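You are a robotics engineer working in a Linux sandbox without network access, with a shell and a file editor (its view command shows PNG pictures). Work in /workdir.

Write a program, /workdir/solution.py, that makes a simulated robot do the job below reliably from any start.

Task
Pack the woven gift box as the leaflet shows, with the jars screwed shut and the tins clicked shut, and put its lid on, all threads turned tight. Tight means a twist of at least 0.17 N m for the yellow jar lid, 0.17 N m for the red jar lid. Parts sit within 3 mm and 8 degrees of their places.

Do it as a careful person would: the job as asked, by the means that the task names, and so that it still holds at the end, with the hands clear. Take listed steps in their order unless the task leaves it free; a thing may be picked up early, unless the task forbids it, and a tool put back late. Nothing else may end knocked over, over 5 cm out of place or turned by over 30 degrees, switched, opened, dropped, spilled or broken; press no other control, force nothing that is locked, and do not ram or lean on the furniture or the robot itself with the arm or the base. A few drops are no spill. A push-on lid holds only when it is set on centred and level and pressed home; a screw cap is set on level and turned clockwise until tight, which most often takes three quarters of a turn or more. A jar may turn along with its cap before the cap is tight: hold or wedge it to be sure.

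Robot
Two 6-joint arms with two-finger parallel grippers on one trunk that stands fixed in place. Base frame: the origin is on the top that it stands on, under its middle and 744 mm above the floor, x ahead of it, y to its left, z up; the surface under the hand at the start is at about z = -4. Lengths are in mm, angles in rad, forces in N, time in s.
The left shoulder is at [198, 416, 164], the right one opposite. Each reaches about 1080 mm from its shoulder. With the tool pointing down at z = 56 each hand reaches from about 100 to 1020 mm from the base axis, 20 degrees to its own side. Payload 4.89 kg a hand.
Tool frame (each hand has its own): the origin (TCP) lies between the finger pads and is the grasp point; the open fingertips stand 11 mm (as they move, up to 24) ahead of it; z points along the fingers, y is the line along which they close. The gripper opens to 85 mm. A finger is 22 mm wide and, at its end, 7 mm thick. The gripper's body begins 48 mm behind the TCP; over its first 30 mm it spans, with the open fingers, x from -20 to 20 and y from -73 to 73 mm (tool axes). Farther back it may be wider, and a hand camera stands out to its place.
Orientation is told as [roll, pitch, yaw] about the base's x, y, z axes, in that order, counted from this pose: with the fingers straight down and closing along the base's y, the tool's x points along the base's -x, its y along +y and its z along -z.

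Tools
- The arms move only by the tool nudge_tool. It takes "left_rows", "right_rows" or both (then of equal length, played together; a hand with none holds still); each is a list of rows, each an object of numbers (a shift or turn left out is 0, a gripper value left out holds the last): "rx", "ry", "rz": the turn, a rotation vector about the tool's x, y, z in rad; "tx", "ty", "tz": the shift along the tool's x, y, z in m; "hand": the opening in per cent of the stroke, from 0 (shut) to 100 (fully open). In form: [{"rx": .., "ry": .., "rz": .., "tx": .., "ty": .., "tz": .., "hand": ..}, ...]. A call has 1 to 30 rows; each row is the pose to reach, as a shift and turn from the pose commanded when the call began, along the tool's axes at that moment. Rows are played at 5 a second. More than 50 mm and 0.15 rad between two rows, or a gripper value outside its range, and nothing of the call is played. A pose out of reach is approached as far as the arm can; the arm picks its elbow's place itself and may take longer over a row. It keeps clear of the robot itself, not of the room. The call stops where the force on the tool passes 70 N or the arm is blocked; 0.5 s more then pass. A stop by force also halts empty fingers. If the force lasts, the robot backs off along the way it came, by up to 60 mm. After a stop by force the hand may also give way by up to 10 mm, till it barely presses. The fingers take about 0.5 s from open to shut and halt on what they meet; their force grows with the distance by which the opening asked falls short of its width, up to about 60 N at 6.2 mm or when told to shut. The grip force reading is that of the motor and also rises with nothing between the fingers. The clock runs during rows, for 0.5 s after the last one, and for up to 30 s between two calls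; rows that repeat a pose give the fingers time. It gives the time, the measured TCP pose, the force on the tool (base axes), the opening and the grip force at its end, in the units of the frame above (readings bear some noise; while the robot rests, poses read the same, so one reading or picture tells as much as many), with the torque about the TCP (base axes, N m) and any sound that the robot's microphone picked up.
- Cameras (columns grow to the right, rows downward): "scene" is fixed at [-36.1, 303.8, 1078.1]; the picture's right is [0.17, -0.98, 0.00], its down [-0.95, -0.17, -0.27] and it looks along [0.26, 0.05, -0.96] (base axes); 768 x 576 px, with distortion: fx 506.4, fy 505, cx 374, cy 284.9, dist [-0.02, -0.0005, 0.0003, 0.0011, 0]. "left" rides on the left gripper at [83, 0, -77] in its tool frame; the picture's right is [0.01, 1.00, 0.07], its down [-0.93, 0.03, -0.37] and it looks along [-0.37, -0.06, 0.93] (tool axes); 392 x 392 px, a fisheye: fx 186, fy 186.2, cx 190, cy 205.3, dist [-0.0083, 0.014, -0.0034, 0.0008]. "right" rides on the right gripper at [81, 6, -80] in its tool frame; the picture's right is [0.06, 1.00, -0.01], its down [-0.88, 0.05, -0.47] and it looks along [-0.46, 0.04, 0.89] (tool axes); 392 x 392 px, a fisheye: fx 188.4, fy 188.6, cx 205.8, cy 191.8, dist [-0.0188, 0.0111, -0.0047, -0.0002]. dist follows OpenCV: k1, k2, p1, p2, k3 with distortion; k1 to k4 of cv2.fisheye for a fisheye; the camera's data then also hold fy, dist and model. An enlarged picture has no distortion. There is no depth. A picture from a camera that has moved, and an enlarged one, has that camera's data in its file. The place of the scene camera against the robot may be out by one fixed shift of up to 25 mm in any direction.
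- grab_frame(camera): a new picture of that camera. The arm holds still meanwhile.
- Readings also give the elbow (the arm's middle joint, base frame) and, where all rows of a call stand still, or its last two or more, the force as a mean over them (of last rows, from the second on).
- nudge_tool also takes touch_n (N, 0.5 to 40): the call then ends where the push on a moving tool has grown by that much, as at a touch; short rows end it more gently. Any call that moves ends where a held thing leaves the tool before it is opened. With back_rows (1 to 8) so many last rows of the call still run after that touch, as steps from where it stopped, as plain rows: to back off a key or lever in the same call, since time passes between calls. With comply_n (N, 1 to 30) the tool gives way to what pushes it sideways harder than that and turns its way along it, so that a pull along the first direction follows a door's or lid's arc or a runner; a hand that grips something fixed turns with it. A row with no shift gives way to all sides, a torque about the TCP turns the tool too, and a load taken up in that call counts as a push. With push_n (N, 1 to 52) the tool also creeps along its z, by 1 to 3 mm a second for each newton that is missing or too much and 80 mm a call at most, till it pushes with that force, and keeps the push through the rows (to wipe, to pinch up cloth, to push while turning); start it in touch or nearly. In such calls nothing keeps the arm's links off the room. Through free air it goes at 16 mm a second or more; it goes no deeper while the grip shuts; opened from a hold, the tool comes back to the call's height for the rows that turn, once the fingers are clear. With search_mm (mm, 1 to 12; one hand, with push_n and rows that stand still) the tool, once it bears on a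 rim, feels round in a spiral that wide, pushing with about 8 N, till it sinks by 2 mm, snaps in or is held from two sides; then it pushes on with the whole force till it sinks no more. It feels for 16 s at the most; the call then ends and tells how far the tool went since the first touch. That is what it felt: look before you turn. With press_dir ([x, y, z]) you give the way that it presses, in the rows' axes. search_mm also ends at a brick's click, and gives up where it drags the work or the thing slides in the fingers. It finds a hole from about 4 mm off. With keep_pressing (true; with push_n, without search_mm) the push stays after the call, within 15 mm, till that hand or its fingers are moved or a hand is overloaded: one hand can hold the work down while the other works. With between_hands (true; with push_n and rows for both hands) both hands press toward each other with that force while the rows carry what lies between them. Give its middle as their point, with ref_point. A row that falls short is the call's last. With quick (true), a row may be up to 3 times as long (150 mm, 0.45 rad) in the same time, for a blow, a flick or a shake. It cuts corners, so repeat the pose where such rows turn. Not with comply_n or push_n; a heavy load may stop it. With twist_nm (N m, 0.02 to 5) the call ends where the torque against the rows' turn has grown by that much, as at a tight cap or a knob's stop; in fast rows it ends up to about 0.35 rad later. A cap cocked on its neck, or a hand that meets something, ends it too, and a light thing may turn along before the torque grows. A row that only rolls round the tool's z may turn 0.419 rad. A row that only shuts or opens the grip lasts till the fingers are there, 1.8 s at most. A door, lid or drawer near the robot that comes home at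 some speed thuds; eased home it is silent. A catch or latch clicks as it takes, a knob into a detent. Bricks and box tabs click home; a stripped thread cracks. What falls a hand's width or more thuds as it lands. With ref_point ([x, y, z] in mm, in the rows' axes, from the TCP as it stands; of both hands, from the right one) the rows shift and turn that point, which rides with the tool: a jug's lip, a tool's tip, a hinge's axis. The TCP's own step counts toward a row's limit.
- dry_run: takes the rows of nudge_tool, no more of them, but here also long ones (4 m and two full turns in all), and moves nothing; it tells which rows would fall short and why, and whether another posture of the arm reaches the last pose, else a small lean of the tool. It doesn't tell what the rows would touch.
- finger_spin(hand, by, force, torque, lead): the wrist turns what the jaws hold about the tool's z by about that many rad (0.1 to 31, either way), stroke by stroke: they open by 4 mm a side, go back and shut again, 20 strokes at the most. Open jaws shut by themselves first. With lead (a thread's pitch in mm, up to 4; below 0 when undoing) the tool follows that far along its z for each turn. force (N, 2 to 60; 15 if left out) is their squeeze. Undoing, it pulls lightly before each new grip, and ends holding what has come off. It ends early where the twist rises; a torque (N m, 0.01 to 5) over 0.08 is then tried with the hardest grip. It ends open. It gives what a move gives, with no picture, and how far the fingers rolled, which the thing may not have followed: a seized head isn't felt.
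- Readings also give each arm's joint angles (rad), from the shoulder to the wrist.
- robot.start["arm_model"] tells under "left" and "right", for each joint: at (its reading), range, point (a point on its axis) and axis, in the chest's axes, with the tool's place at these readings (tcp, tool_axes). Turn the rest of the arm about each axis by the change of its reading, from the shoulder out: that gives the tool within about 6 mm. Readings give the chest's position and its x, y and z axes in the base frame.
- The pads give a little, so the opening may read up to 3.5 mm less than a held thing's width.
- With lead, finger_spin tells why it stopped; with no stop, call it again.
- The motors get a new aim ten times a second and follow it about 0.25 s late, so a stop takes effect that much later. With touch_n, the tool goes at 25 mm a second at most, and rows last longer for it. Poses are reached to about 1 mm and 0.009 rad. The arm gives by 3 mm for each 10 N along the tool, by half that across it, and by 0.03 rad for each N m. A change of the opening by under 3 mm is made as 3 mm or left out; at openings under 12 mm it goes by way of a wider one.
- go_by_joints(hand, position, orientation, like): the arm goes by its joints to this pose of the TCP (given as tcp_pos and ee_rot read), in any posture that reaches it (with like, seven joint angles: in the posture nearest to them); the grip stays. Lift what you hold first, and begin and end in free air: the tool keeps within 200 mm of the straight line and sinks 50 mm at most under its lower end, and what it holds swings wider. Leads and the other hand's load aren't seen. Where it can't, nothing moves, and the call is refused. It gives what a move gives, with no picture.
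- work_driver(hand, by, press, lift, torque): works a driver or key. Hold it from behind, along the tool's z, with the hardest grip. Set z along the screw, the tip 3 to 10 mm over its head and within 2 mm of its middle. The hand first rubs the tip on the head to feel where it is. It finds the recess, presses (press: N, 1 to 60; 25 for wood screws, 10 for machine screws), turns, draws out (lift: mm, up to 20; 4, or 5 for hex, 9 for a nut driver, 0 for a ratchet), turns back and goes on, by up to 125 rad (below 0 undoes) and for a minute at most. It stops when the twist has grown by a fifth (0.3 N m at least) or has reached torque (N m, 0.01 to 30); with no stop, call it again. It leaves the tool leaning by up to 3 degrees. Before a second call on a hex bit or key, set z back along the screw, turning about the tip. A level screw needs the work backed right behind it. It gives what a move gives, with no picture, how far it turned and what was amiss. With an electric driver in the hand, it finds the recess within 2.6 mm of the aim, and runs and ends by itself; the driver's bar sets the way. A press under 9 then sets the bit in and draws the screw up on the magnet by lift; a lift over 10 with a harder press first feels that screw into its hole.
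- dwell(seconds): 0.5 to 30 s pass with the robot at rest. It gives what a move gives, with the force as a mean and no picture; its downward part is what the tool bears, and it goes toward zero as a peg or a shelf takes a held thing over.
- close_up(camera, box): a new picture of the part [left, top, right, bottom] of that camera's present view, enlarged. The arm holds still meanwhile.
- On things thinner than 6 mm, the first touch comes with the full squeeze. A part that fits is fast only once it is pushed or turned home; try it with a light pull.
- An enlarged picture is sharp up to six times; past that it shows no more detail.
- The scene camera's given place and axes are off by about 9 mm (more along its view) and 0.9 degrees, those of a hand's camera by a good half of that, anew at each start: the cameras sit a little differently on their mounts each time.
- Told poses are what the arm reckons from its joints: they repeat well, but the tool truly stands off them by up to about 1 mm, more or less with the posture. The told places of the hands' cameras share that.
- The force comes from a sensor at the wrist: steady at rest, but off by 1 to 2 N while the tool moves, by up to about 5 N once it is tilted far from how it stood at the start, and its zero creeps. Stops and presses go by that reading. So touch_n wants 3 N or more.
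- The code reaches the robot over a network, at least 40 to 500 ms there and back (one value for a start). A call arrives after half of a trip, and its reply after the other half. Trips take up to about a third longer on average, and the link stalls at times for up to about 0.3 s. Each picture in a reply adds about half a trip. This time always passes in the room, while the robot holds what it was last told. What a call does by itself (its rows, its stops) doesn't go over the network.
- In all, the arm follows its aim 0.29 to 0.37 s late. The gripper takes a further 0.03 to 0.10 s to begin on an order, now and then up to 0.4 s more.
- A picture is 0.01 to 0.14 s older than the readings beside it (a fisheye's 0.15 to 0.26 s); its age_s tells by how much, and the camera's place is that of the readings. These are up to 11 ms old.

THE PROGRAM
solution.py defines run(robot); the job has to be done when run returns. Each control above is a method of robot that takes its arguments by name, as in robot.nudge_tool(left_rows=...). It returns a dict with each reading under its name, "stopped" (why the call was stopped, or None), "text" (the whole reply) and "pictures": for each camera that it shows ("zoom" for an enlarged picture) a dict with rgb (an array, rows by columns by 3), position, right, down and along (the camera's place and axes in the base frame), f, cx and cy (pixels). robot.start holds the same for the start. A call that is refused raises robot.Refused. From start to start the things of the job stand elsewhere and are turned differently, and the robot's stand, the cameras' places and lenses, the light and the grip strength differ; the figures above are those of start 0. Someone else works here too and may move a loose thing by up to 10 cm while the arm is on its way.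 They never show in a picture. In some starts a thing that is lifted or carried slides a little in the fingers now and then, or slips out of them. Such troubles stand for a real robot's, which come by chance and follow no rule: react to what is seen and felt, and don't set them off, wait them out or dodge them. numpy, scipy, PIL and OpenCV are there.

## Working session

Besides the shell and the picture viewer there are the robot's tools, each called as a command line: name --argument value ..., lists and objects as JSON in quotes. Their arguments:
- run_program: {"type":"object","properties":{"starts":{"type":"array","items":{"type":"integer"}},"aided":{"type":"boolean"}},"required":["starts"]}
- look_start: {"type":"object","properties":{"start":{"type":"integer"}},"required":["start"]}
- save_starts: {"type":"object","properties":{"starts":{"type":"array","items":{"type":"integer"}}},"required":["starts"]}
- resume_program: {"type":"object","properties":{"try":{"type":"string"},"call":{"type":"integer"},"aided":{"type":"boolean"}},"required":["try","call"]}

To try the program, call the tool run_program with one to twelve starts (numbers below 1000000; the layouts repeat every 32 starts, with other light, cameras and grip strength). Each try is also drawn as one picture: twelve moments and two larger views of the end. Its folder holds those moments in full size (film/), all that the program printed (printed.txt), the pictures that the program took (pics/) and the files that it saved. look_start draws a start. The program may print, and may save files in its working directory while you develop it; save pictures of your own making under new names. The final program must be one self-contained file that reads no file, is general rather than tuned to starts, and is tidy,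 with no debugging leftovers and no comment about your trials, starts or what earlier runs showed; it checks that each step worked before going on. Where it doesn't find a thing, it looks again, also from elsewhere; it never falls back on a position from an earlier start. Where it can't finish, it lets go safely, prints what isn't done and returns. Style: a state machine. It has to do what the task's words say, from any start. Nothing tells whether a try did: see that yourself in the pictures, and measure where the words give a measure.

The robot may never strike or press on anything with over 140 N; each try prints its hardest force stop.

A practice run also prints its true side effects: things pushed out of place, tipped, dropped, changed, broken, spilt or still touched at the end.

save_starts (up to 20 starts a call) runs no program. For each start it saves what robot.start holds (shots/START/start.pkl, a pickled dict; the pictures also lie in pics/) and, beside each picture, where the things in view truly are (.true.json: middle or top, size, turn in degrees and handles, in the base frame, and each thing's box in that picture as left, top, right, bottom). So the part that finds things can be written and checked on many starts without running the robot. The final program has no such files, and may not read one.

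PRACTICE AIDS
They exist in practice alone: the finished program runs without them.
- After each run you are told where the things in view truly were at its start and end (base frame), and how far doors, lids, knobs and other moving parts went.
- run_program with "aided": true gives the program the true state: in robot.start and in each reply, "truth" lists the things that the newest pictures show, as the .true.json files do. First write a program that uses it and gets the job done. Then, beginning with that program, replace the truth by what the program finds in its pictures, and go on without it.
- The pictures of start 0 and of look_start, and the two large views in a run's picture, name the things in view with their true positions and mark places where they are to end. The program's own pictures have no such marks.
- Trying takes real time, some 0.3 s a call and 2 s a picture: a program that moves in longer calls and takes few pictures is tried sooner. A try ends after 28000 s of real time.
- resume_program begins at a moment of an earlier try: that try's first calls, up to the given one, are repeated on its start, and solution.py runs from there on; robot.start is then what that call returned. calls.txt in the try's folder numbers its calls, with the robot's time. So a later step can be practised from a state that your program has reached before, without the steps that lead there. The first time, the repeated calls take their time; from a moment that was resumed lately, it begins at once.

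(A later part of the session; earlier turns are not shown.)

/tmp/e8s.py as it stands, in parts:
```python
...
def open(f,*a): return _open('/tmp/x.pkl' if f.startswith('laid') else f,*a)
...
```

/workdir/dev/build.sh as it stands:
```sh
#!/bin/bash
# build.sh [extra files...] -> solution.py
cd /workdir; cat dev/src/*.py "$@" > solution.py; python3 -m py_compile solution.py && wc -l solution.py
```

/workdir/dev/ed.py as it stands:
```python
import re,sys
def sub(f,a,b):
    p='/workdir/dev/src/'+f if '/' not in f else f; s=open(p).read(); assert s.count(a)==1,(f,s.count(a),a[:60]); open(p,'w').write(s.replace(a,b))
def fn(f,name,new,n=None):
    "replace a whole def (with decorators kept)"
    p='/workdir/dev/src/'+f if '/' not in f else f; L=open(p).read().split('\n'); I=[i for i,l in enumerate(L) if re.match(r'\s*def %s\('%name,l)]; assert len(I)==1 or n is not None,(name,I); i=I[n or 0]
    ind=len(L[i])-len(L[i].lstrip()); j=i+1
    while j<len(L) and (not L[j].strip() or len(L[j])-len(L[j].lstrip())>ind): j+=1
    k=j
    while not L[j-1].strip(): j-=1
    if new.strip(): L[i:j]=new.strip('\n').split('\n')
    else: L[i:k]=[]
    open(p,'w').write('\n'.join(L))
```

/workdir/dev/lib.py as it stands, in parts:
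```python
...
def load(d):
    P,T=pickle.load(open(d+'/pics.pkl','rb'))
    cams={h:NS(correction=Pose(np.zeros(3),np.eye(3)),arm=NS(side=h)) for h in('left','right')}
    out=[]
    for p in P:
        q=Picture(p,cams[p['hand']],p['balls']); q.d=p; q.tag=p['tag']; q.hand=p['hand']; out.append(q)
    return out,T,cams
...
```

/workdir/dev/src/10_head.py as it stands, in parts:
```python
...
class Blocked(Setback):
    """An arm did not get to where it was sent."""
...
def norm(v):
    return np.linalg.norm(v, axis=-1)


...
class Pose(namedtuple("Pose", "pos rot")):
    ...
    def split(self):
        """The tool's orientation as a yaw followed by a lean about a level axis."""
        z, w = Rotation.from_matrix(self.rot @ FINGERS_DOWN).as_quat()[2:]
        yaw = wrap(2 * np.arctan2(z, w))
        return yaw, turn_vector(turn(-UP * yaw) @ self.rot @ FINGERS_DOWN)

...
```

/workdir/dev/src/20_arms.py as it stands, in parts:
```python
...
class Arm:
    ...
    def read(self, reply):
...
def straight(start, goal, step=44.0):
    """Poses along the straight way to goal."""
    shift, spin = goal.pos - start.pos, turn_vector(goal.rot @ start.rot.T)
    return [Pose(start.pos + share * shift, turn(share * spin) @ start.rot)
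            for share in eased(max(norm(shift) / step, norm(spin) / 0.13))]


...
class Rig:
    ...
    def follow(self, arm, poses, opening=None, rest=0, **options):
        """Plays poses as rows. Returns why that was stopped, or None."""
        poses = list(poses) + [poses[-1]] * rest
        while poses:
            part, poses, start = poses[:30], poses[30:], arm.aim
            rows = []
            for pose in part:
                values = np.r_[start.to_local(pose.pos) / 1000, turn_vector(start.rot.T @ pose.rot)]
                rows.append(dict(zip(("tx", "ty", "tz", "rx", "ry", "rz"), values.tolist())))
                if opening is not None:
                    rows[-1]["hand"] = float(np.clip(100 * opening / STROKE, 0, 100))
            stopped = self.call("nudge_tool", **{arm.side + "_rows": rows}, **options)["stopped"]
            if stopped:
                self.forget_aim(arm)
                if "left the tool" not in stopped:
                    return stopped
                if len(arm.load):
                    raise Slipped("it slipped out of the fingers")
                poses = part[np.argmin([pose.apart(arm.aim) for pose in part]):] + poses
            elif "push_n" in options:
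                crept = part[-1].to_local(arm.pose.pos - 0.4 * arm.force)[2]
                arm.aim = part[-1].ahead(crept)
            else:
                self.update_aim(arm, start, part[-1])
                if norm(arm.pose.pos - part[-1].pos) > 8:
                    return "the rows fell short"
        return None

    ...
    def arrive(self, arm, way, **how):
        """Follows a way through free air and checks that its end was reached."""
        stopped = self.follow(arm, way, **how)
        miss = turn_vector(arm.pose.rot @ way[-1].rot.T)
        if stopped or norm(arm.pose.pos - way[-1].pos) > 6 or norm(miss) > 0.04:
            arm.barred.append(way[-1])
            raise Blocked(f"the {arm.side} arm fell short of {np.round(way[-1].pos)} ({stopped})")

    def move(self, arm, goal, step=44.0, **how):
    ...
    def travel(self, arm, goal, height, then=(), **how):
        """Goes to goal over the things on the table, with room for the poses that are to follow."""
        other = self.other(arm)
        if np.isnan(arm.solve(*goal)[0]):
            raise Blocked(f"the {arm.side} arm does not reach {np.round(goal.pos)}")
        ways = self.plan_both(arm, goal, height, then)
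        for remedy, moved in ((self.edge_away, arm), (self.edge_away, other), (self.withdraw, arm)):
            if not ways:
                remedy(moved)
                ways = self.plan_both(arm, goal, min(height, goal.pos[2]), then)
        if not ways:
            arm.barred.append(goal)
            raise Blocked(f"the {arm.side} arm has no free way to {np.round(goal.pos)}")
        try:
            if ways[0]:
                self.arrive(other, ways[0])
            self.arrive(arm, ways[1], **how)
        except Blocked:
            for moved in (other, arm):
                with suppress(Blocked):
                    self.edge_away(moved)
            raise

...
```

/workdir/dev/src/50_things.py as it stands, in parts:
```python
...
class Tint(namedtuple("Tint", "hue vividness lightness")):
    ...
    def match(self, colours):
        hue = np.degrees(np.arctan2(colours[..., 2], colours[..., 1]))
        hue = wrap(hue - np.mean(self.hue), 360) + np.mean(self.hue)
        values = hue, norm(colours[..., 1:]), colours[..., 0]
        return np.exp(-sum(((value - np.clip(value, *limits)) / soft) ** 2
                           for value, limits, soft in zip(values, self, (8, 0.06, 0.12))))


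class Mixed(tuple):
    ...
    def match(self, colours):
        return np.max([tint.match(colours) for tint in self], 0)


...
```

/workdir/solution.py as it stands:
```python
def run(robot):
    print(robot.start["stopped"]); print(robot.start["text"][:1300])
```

resume_program --try "035_start310" --call 460

```text
start 310: the program ran to its end; ended at 877 s after 0 calls; force stops 0; side effects: the hand isn't clear of gift fingerroot lid; picture: runs/036_start310/film.png
truly, at the start (base frame, mm): woven gift box middle [298.0, 137.0, 14.0], turned -78.0 degrees; woven lid middle [307.0, -124.0, 30.0], turned -150.0 degrees; long divider middle [475.0, 96.0, 15.0], turned 76.0 degrees; short divider middle [415.0, 119.0, 15.0], turned -104.0 degrees; short divider middle [446.0, 111.0, 15.0], turned 76.0 degrees; yellow turmeric jar middle [147.0, 226.0, 24.0], turned 162.0 degrees; red ginger jar middle [208.0, 440.0, 24.0], turned -82.0 degrees; green fingerroot tin middle [148.0, 104.0, 24.0], turned -70.0 degrees; blue galangal tin middle [528.0, 407.0, 24.0], turned 77.0 degrees; white tea carton middle [269.0, 301.0, 26.0], turned 90.0 degrees; purple tea carton middle [458.0, 372.0, 26.0], turned 161.0 degrees; yellow jar lid middle [453.0, 262.0, -2.0], turned 139.0 degrees; red jar lid middle [354.0, 360.0, -2.0], turned -167.0 degrees; green tin lid middle [293.0, 504.0, -2.0], turned 174.0 degrees; blue tin lid middle [227.0, 379.0, -2.0], turned -92.0 degrees; leaflet middle [609.0, 136.0, 116.0], turned -87.0 degrees
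truly, at the end (base frame, mm): woven gift box middle [298.0, 137.0, 14.0], turned -79.0 degrees; woven lid middle [307.0, -124.0, 30.0], turned -150.0 degrees; long divider middle [298.0, 137.0, 15.0], turned 101.0 degrees; short divider middle [293.0, 163.0, 15.0], turned -169.0 degrees; short divider middle [303.0, 111.0, 15.0], turned 12.0 degrees; yellow turmeric jar middle [262.0, 183.0, 29.0], turned 164.0 degrees; red ginger jar middle [282.0, 78.0, 29.0], turned -16.0 degrees; green fingerroot tin middle [313.0, 194.0, 29.0], turned -58.0 degrees; blue galangal tin middle [334.0, 90.0, 29.0], turned 29.0 degrees; white tea carton middle [269.0, 301.0, 26.0], turned 90.0 degrees; purple tea carton middle [458.0, 372.0, 26.0], turned 161.0 degrees; yellow jar lid middle [262.0, 183.0, 59.0], turned -162.0 degrees; red jar lid middle [282.0, 78.0, 59.0], turned -168.0 degrees; green tin lid middle [293.0, 504.0, -2.0], turned 174.0 degrees; blue tin lid middle [227.0, 379.0, -2.0], turned -92.0 degrees; rhizome middle [167.0, 642.0, -1.0], turned -89.0 degrees
None
clock: 876.7
left_tcp_pos: [292.9, 503.5, 29.2]
left_ee_rot: [0.0, 0.0, -1.309]
left_contact_force: [-1.4, 0.7, -0.2]
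left_ft_torque: [-0.07, -0.2, 0.0]
left_grip_width: 57.8
left_gripper_force: 0.1
left_joint angles: [-0.916, -0.382, 0.0, 2.775, 2.391, 1.571, -2.225]
left_elbow: [-31.1, 290.0, 558.0]
left hand out of reach, approached as far as the arm can: row 3 (row 3: the arm would meet the robot's body; short by 4.0 mm and 0.0 rad)
right_tcp_pos: [208.3, 69.1, 179.7]
right_ee_rot: [0.002, -0.002, 3.061]
right_contact_force: [0.3, 0.5, 0.1]
right_ft_torque: [-0.05, 0.04, 0.02]
right_grip_width: 27.4
right_gripper_force: 0.0
right_joint angles: [1.011, 0.091, 0.0, 1.916, 2.004, 1.571, -2.051]
right_elbow: [73.9, -384.1, 586.9]
left joints allow a turn about the tool's z of: [0.698, -5.236]
chest position: [-0.1, -0.0, 164.0]
chest axes: [[1.0, 0.0, 0.0], [0.0, 1.0, 0.0], [0.0, 0.0, 1.0]]
```

```bash
cd /workdir && dev/build.sh; python3 - <<'E'
import re,glob,numpy as np,collections
R=collections.defaultdict(list)
for f in glob.glob('runs/03[34]_*/log.txt')+glob.glob('runs/027_*/log.txt'):
    box=None; pend=[]
    for l in open(f):
        m=re.match(r'\s+m\d+ (.+?) \[(.*?)\] d .*err \[(.*?)\]',l)
        if m:
            e=np.array(m[3].split(),float)
            if m[1]=='box': box=e; pend=[]
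            elif box is not None: pend.append((m[1],e-box))
        elif '=>' in l:
            for n,e in pend:
                if "'%s'"%n in l: R[n.split()[-1]].append(e[:2])
            pend=[]
for k,v in R.items():
    v=np.array(v); print(k,len(v),'rms/axis %.2f'%np.sqrt((v**2).mean()),'(rounding alone 0.41) max %.1f'%np.linalg.norm(v,axis=1).max())
E
grep -n "feel(" dev/src/*.py; grep -n -A6 "^CARTON" dev/src/50_things.py; python3 - <<'E'
import json,glob
for f in sorted(glob.glob('/workdir/shots/*/pics/*scene.true.json'))[:3]:
    j=json.load(open(f)); j=j if isinstance(j,list) else j.get('things',j)
    print([t for t in j if 'carton' in str(t)][:1])
E
```

```text
2502 solution.py
divider 49 rms/axis 0.84 (rounding alone 0.41) max 2.7
tin 60 rms/axis 0.46 (rounding alone 0.41) max 1.1
jar 45 rms/axis 0.37 (rounding alone 0.41) max 0.9
carton 24 rms/axis 0.47 (rounding alone 0.41) max 1.1
lid 6 rms/axis 0.55 (rounding alone 0.41) max 1.6
dev/src/20_arms.py:480:    def feel(self, arm, goal, force, step=3.0):
dev/src/85_hold.py:89:        self.rig.feel(self.arm, self.tool_for(target.shifted(-7 * UP)), force, step)
dev/src/85_hold.py:95:        self.rig.feel(self.arm, self.tool_for(target.shifted(-3 * UP)), 4)
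dev/src/85_hold.py:119:        if not rig.feel(arm, pose(-4 - leeway, -DIP - 7, tilt), 3, 1.5):
dev/src/85_hold.py:124:        if rig.feel(arm, pose(0.4 + leeway, -7, 0), 4, 1.5):
dev/src/85_hold.py:171:    if rig.feel(arm, tool, 6, 4):
dev/src/85_hold.py:197:    if not rig.feel(arm, tool(yaw).shifted(-4 * UP), 4):
dev/src/90_packer.py:316:            self.rig.feel(self.arm, self.hold.tool_for(self.hold.pose.at_height(self.bench.table - 3)), 4)
116:CARTON = Shape((20, 20), 75, np.pi / 2, (20, 20, 75),
117-               rectangle(20, 20, 75) + rectangle(20, 20, 0, slope=SIDE_ON), None, 40, 12)
118-TALL_SHAPES, CAPS = (JAR, TIN, CARTON), (JAR_LID, TIN_LID)
119-LYING = {         # what a fallen thing looks like, and how far from its foot the middle of that is
120-    JAR: (roller(22, 27.5, 18, 13.7), 30),
121-    TIN: (roller(21.1, 27, 26.7), 30),
122-    JAR_LID: (roller(20.5, 7.5, 7.5), 7.5),
[{'name': 'purple tea carton', 'centre': [100.0, 210.0, 35.0], 'size': [41.0, 41.0, 78.0], 'yaw': 96.0, 'tilt': 0, 'foot_top_z': [-4.0, 74.0], 'box': [410, 360, 435, 386]}]
[{'name': 'white tea carton', 'centre': [211.0, 245.0, 31.0], 'size': [38.0, 38.0, 71.0], 'yaw': -87.0, 'tilt': 0, 'foot_top_z': [-4.0, 67.0], 'box': [308, 301, 345, 350]}]
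[{'name': 'white tea carton', 'centre': [370.0, 220.0, 34.0], 'size': [40.0, 40.0, 76.0], 'yaw': -154.0, 'tilt': 0, 'foot_top_z': [-3.0, 72.0], 'box': [299, 248, 322, 277]}]
```

```bash
cd /workdir && sed -n '/^def swept/,/def own_gaps/p' dev/src/10_head.py dev/src/20_arms.py | sed -n '14,85p'; grep -h "fell short\|met something" runs/03[1-5]_*/printed.txt runs/03[1-4]_*/log.txt | sed 's/#.*\] the/] the/' | cut -c1-130 | sort | uniq -c | sort -rn | head -50
```

```text
        height = height + np.maximum(summit - height, 0) * np.minimum(1, 1.5 * arch)
        pos = arm.polar_point(swing, reach + bulge * arch, height)
        rot = (turn((yaw + arm.mirror * swing)[:, None] * UP)
               @ turn(leans[0] + s * (leans[1] - leans[0])) @ FINGERS_DOWN)
        return pos + misses[0] + s * (misses[1] - misses[0]), rot

    fine = np.linspace(0, 1, 60)
    pos, rot = poses(fine)
    spins = norm(turn_vector(rot[1:] @ rot[:-1].transpose(0, 2, 1)))
    cost = np.r_[0, np.cumsum(np.maximum(norm(np.diff(pos, axis=0)) / 44, spins / 0.13) + 1e-6)]
    return [Pose(*p) for p in zip(*poses(np.interp(eased(cost[-1]) * cost[-1], cost, fine)))]


# ---------------------------------------------------------------- moving

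CRUISE = 260.0                    # a height over whatever else may stand about
CLOSEST, ROOMY = 8.0, 50.0        # gaps between the two arms
PARKS = [(swing, reach, height)
         for reach, height in ((400.0, 330.0), (330.0, 430.0))
         for swing in (-0.4, -0.9, -1.4, -1.9, -2.4, -2.85, 0.0)]


class Rig:
    """Moves the two arms, clear of each other and of the obstacles that it is told of."""

    def __init__(self, robot):
        self.robot = robot
        self.arms = [Arm(side, robot.start) for side in ("left", "right")]
        self.obstacles = lambda ignore: []
        self.sounds = []

    def other(self, arm):
        return self.arms[arm is self.arms[0]]

    def call(self, control, **arguments):
        """Calls one of the robot's controls, and takes down the readings and sounds of its reply."""
        try:
            reply = getattr(self.robot, control)(**arguments)
        except self.robot.Refused as refusal:
            raise Setback(f"{control} was refused: {refusal}") from refusal
        if "left_tcp_pos" in reply:
            for arm in self.arms:
                arm.read(reply)
        if reply.get("heard"):
            self.sounds.append(str(reply["heard"]))
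        return reply

    def heard(self, *words):
        return any(word in sound for sound in self.sounds for word in words)

    # -- clearance

    def each_gap(self, arm, poses, opening=None, load=None, ignore=()):
        """For each pose the gaps to the arm itself and to each obstacle; -inf out of reach."""
        pos, rot = stacked(poses)
        joints = arm.solve(pos, rot)
        reached = ~np.isnan(joints[:, 0])
        blocks = self.obstacles(ignore)
        gaps = np.full((len(poses), 3 + len(blocks)), -np.inf)
        if not reached.any():
            return gaps
        joints = joints[reached]
        tool = np.vstack([hand_balls(arm.opening if opening is None else opening),
                          arm.load if load is None else load])
        hand = placed_balls(tool, pos[reached], rot[reached])
        balls = np.concatenate([hand, arm.link_balls(joints, 2)], 1)
        starts, ends = arm.links(joints)
        wrist = np.concatenate([hand, arm.link_balls(joints, 5)], 1)
        found = [capsule_gaps(balls, *TRUNK).min((1, 2)),
                 capsule_gaps(wrist, starts[:, :3], ends[:, :3], LINK_RADII[:3]).min((1, 2)) - 8,
                 capsule_gaps(hand, starts[:, 4:5], ends[:, 4:5], LINK_RADII[4:5]).min((1, 2)) - 8]
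        gaps[reached] = np.stack(found + [block.gaps(balls).min(1) for block in blocks], 1)
      5 GRASP: the fingers met something at the green lid
      4 GRASP: the fingers met something at the blue tin
      2 GRASP: the right arm fell short of [ 460.0 -286.0  330.0] (the rows fell short)
      2 GRASP: the left arm fell short of [100.0 657.0 152.0] (the rows fell short)
      1 RECOVER: the left arm fell short of [ 28.0 256.0 166.0] (the rows fell short)
      1 PUT_ASIDE: the left arm fell short of [399. 227.  71.] (the rows fell short)
      1 PUT_ASIDE: the left arm fell short of [183.0 129.0  79.0] (the rows fell short)
      1 PUT_ASIDE: the left arm fell short of [ 51.0 297.0 104.0] (the rows fell short)
      1 GRASP: the left arm fell short of [416.0 425.0 430.0] (the rows fell short)
      1 GRASP: the left arm fell short of [322.0 400.0 137.0] (the rows fell short)
      1 GRASP: the left arm fell short of [289. 477. 140.] (the rows fell short)
      1 GRASP: the left arm fell short of [238.0 352.0  99.0] (the rows fell short)
      1 GRASP: the left arm fell short of [180.0 568.0  92.0] (None)
      1 GRASP: the left arm fell short of [106. 652. 150.] (the rows fell short)
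      1 FASTEN: the right arm fell short of [204.  82. 109.] (the rows fell short)
      1 FASTEN: the left arm fell short of [311.0  55.0 110.0] (the rows fell short)
```

```bash
cd /workdir && python3 - <<'E'
exec(open('dev/ed.py').read())
f='20_arms.py'
sub(f,'''                    return "the rows fell short"
''','''                    return FELL_SHORT
''')
sub(f,'''         for swing in (-0.4, -0.9, -1.4, -1.9, -2.4, -2.85, 0.0)]
''','''         for swing in (-0.4, -0.9, -1.4, -1.9, -2.4, -2.85, 0.0)]
FELL_SHORT = "the rows fell short"
''')
sub(f,'''            arm.barred.append(way[-1])
            raise Blocked(f"the {arm.side} arm fell short of {np.round(way[-1].pos)} ({stopped})")
''','''            self.give_up(arm, way[-1], stopped or "it ended off the pose")

    @staticmethod
    def give_up(arm, goal, why):
        """Bars a pose, so that another one is tried next."""
        arm.barred.append(goal)
        raise Blocked(f"the {arm.side} arm did not get to {np.round(goal.pos)}: {why}")
''')
sub(f,'''            arm.barred.append(goal)
            raise Blocked(f"the {arm.side} arm has no free way to {np.round(goal.pos)}")
''','''            self.give_up(arm, goal, "there is no free way")
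''')
fn(f,'feel','''
    def feel(self, arm, goal, force, step=3.0):
        """Creeps toward goal; True if something was touched on the way."""
        stopped = self.follow(arm, straight(arm.aim, goal, step), touch_n=force)
        if stopped == FELL_SHORT:
            self.give_up(arm, goal, stopped)
        return stopped is not None
''')
E
dev/build.sh && python3 dev/lint.py && python3 dev/sim.py 'range(2,32,4)' 0.12
```

```text
2510 solution.py
never read: []
long: Counter({100: 47, 105: 32, 110: 10, 115: 5})
no doc: ['__init__', 'read', 'poses', '__init__', 'misses', 'blocks', '__init__', '__init__', '__init__', '__init__', 'run']
2 OK 974 cpu 17 | 6 OK 1147 cpu 29 | 10 OK 971 cpu 17 | 14 OK 1085 cpu 27 | 18 OK 1112 cpu 22 | 26 OK 985 cpu 21 | 22 OK 1220 cpu 30 | 30 OK 1141 cpu 25 | 
```

```bash
cd /workdir && for d in runs/03[1-5]_start*; do printf "%s slips:%s moved:%s | " ${d#runs/} $(grep -c "slipped\|do not hold" $d/printed.txt) $(grep -c "not where" $d/printed.txt); [ -f $d/log.txt ] && printf "log slips:%s moved:%s" $(grep -c "^\[.*slipped" $d/log.txt) $(grep -c "^\[.*not where" $d/log.txt); echo; done
```

```text
031_start199 slips:0 moved:0 | log slips:0 moved:0
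031_start201 slips:0 moved:0 | log slips:0 moved:0
031_start202 slips:0 moved:0 | log slips:0 moved:0
031_start204 slips:0 moved:0 | log slips:0 moved:0
031_start205 slips:0 moved:0 | log slips:0 moved:0
031_start209 slips:0 moved:0 | log slips:0 moved:0
031_start215 slips:0 moved:0 | log slips:0 moved:0
031_start216 slips:0 moved:0 | log slips:0 moved:0
031_start219 slips:0 moved:0 | log slips:0 moved:0
031_start221 slips:0 moved:0 | log slips:0 moved:0
031_start223 slips:0 moved:0 | log slips:0 moved:0
031_start224 slips:0 moved:0 | log slips:0 moved:0
032_start257 slips:0 moved:0 | log slips:0 moved:0
032_start258 slips:0 moved:0 | log slips:0 moved:0
032_start259 slips:0 moved:0 | log slips:0 moved:0
032_start260 slips:0 moved:0 | log slips:0 moved:0
032_start261 slips:0 moved:0 | log slips:0 moved:0
032_start262 slips:0 moved:0 | log slips:0 moved:0
032_start264 slips:0 moved:0 | log slips:0 moved:0
032_start267 slips:0 moved:0 | log slips:0 moved:0
032_start270 slips:0 moved:0 | log slips:0 moved:0
032_start271 slips:0 moved:0 | log slips:0 moved:0
032_start272 slips:0 moved:0 | log slips:0 moved:0
032_start274 slips:0 moved:0 | log slips:0 moved:0
033_start259 slips:0 moved:0 | log slips:0 moved:0
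033_start261 slips:0 moved:0 | log slips:0 moved:0
033_start262 slips:0 moved:0 | log slips:0 moved:0
033_start272 slips:0 moved:0 | log slips:0 moved:0
034_start204 slips:0 moved:0 | log slips:0 moved:0
034_start209 slips:0 moved:0 | log slips:0 moved:0
034_start224 slips:0 moved:0 | log slips:0 moved:0
034_start271 slips:0 moved:0 | log slips:0 moved:0
035_start288 slips:0 moved:1 | 
035_start291 slips:0 moved:0 | 
035_start294 slips:0 moved:0 | 
035_start307 slips:0 moved:0 | 
035_start308 slips:0 moved:1 | 
035_start309 slips:0 moved:0 | 
035_start310 slips:0 moved:0 | 
035_start313 slips:0 moved:1 | 
035_start314 slips:0 moved:0 | 
035_start316 slips:0 moved:1 | 
035_start318 slips:0 moved:0 | 
035_start319 slips:0 moved:0 | 
```

```bash
cd /workdir && for d in runs/03[1-4]_start*; do printf "%s s%s m%s | " ${d#runs/} $(grep -c "slipped\|do not hold" $d/log.txt) $(grep -c "not where" $d/log.txt); done; echo; grep -h -B3 -A3 "slipped" runs/034_start271/log.txt | cut -c1-200 | head -20; cat dev/exp/h.py | head -70
```

```text
031_start199 s3 m2 | 031_start201 s0 m0 | 031_start202 s2 m1 | 031_start204 s0 m0 | 031_start205 s0 m0 | 031_start209 s0 m0 | 031_start215 s0 m0 | 031_start216 s0 m0 | 031_start219 s0 m0 | 031_start221 s0 m1 | 031_start223 s0 m0 | 031_start224 s0 m3 | 032_start257 s1 m0 | 032_start258 s0 m0 | 032_start259 s1 m0 | 032_start260 s0 m0 | 032_start261 s0 m1 | 032_start262 s1 m14 | 032_start264 s0 m0 | 032_start267 s2 m1 | 032_start270 s0 m0 | 032_start271 s1 m1 | 032_start272 s0 m0 | 032_start274 s0 m1 | 033_start259 s0 m5 | 033_start261 s0 m5 | 033_start262 s2 m5 | 033_start272 s1 m7 | 034_start204 s0 m0 | 034_start209 s0 m0 | 034_start224 s2 m1 | 034_start271 s1 m0 | 
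   grip w 2.8/2.9 F 52 
CARRY long divider right # 89 t 231.8
    # 90  row 6 (right hand): the held thing left the tool  [480.8  78.7 105.1] yaw 1.72 lean [ 3 -1] F [0 0 0] T -0.02 w 0.0
CARRY: it slipped out of the fingers
GRASP long divider right # 92 t 238.8 yaw 1.7 lean 0.0 [16, 18] False
   m2 long divider [481.3  79.2   0.2] d [0.4 0.3 0.0] sup 0.98 0.98 err [ 0.3  0.2 -2.2]  
   m3 long divider [481.3  79.5   0.7] d [-0.1  0.2  0.5] sup 0.88 0.86 err [ 0.3  0.5 -1.7]  


import sys,pickle,time,os,traceback
np.set_printoptions(linewidth=200,suppress=True,precision=1,floatmode='fixed')
META=[]; MEAS=[]; LAST={'tag':'','clock':0,'truth':[]}; TRUTH={}; NC=[0]
TN={'box':'woven gift box','yellow jar':'yellow turmeric jar','red jar':'red ginger jar','green tin':'green fingerroot tin','blue tin':'blue galangal tin','yellow lid':'yellow jar lid','red lid':'red jar lid','green lid':'green tin lid','blue lid':'blue tin lid','purple carton':'purple tea carton','white carton':'white tea carton','first short divider':'short divider','second short divider':'short divider'}
def note_truth(T):
    LAST['truth']=T; shorts=[t for t in T if t['name']=='short divider']
    for t in T:
        if t['name']!='short divider':
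            o=TRUTH.get(t['name']); h=LAST.get('packer') and LAST['packer'].thing
            if o and 'centre' in t and t['name']!='leaflet' and t['name']!='rhizome' and norm(np.subtract(o['centre'],t['centre']))>6 and t['name'] not in LAST.get('touched',()): print('  MOVED',t['name'],o['centre'],t['centre'],t.get('tilt'))
            TRUTH[t['name']]=t
    if len(shorts)==2: TRUTH['short divider 1'],TRUTH['short divider 2']=shorts
def true_of(thing):
    L=[t for t in LAST['truth'] if t['name']==TN.get(thing.name,thing.name) and 'centre' in t]
    return min(L,key=lambda t:norm(t['centre']-thing.pose.pos)) if L else None
_call=Rig.call
def call(self,control,**a):
    r=_call(self,control,**a); NC[0]+=1
    if 'truth' in r and r.get('pictures'): note_truth(r['truth'])
    LAST['r']=r; LAST['clock']=r.get('clock') or LAST.get('clock')
    if r.get('stopped') or a.get('push_n',0)>=12 or 'heard' in r:
        arm=self.arms['right_rows' in a]
        print('    #',NC[0],' '.join('%s=%s'%(k,v) for k,v in a.items() if 'rows' not in k),(r.get('stopped') or '').split(';')[0].replace('the force on the tool changed by as much as was asked','touch').replace('stopped in ',''),r.get('heard',''),arm.pose.pos,'yaw %.2f'%arm.pose.yaw,'lean',(arm.pose.rot[:2,2]*1000).astype(int),'F',arm.force.round().astype(int),'T',arm.torque[2],'w',arm.opening)
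    return r
Rig.call=call
_picture=Camera.picture
def picture(self,data,of_load=False):
    p=_picture(self,data,of_load); arm=self.arm; p.index=len(META)
    META.append(dict({k:v for k,v in data.items() if k!='rgb'},balls=p.robot_balls.astype('f4'),tag=LAST['tag'],hand=arm.side,tcp=tuple(arm.pose),opening=arm.opening,truth=LAST.get('truth'),fix=tuple(self.correction),call=NC[0])); return p
Camera.picture=picture
SHAPES={v:k for k,v in list(globals().items()) if isinstance(v,Shape)}
_fit=fit_edges
def fit_edges(*a,**k):
    LAST['fit']=f=_fit(*a,**k); return f
def record(kind,pictures,thing,**k):
    MEAS.append(dict(kind=kind,pics=[p.index for p in pictures],name=thing.name,shape=SHAPES[thing.shape],prior=tuple(thing.pose),scale=thing.scale,truth=true_of(thing),tag=LAST['tag'],**k))
def err(thing,pose):
    t=true_of(thing)
    if not t: return ''
    return 'err %s %s'%(pose.to_base(UP*thing.shape.height*thing.scale/2*(72/76 if thing.shape in(SHUT_JAR,SHUT_TIN) else 1))-t['centre'],'TILT %d'%t['tilt'] if t['tilt']>1 else '')
_measure=Bench.measure
def measure(self,pictures,thing,*a,**k):
    record('measure',pictures,thing,screens=[(tuple(b.pose),b.half,b.round) for b in self.screens(thing)]); old=thing.pose
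    try: return _measure(self,pictures,thing,*a,**k)
    finally: f=LAST['fit']; print('   m%d'%(len(MEAS)-1),thing.name,f.pose.pos,'d',f.pose.pos-old.pos,'sup %.2f %.2f'%(f.support,f.weakest),err(thing,thing.pose if thing.pose is not old else f.pose@thing.stance(old.tips)),'tips %d'%thing.pose.tips if thing.pose.tips else '')
Bench.measure=measure
_photo=Bench.photo
def photo(self,arm,thing,*a):
    p=_photo(self,arm,thing,*a)
    if thing is self.held:
        record('held',[p],thing); t=true_of(thing)
        if t: print('   h%d'%(len(MEAS)-1),'in hand true-assumed',(t['centre']-thing.points(UP*thing.shape.height/2))@arm.pose.rot,'tilt',t['tilt'],'w %.1f/%.1f'%(arm.opening,thing.width),arm.squeeze)
    return p
Bench.photo=photo
_cg=Hold.check_grip
def check_grip(self):
    try: _cg(self)
    finally:
        d=self.grip.pos-self.first_grip.pos
        print('   grip w %.1f/%.1f F %.0f'%(self.arm.opening,self.grasp.width,self.arm.squeeze),*(('first',self.first_shift,'sup %.2f'%LAST['fit'].support) if self.first_shift is not None else ()),'SLID %s'%d if d.any() else '')
Hold.check_grip=check_grip
_si=Hold.slot_in
def slot_in(self,t):
    try: r=_si(self,t); print('   height %.1f'%r); return r
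    finally: d=(self.grip.pos-self.first_grip.pos)[2]; print('   felt dz %.1f'%d,'SLID' if abs(d)>3 else '')
Hold.slot_in=slot_in
_find=Bench.candidates
def candidates(self,pictures,thing,*a):
```

```bash
cd /workdir && dev/build.sh && cp solution.py dev/solution_037.py && md5sum solution.py
```

```text
2510 solution.py
ca662a9e76dec8235a88f6bb740110f0  solution.py
```

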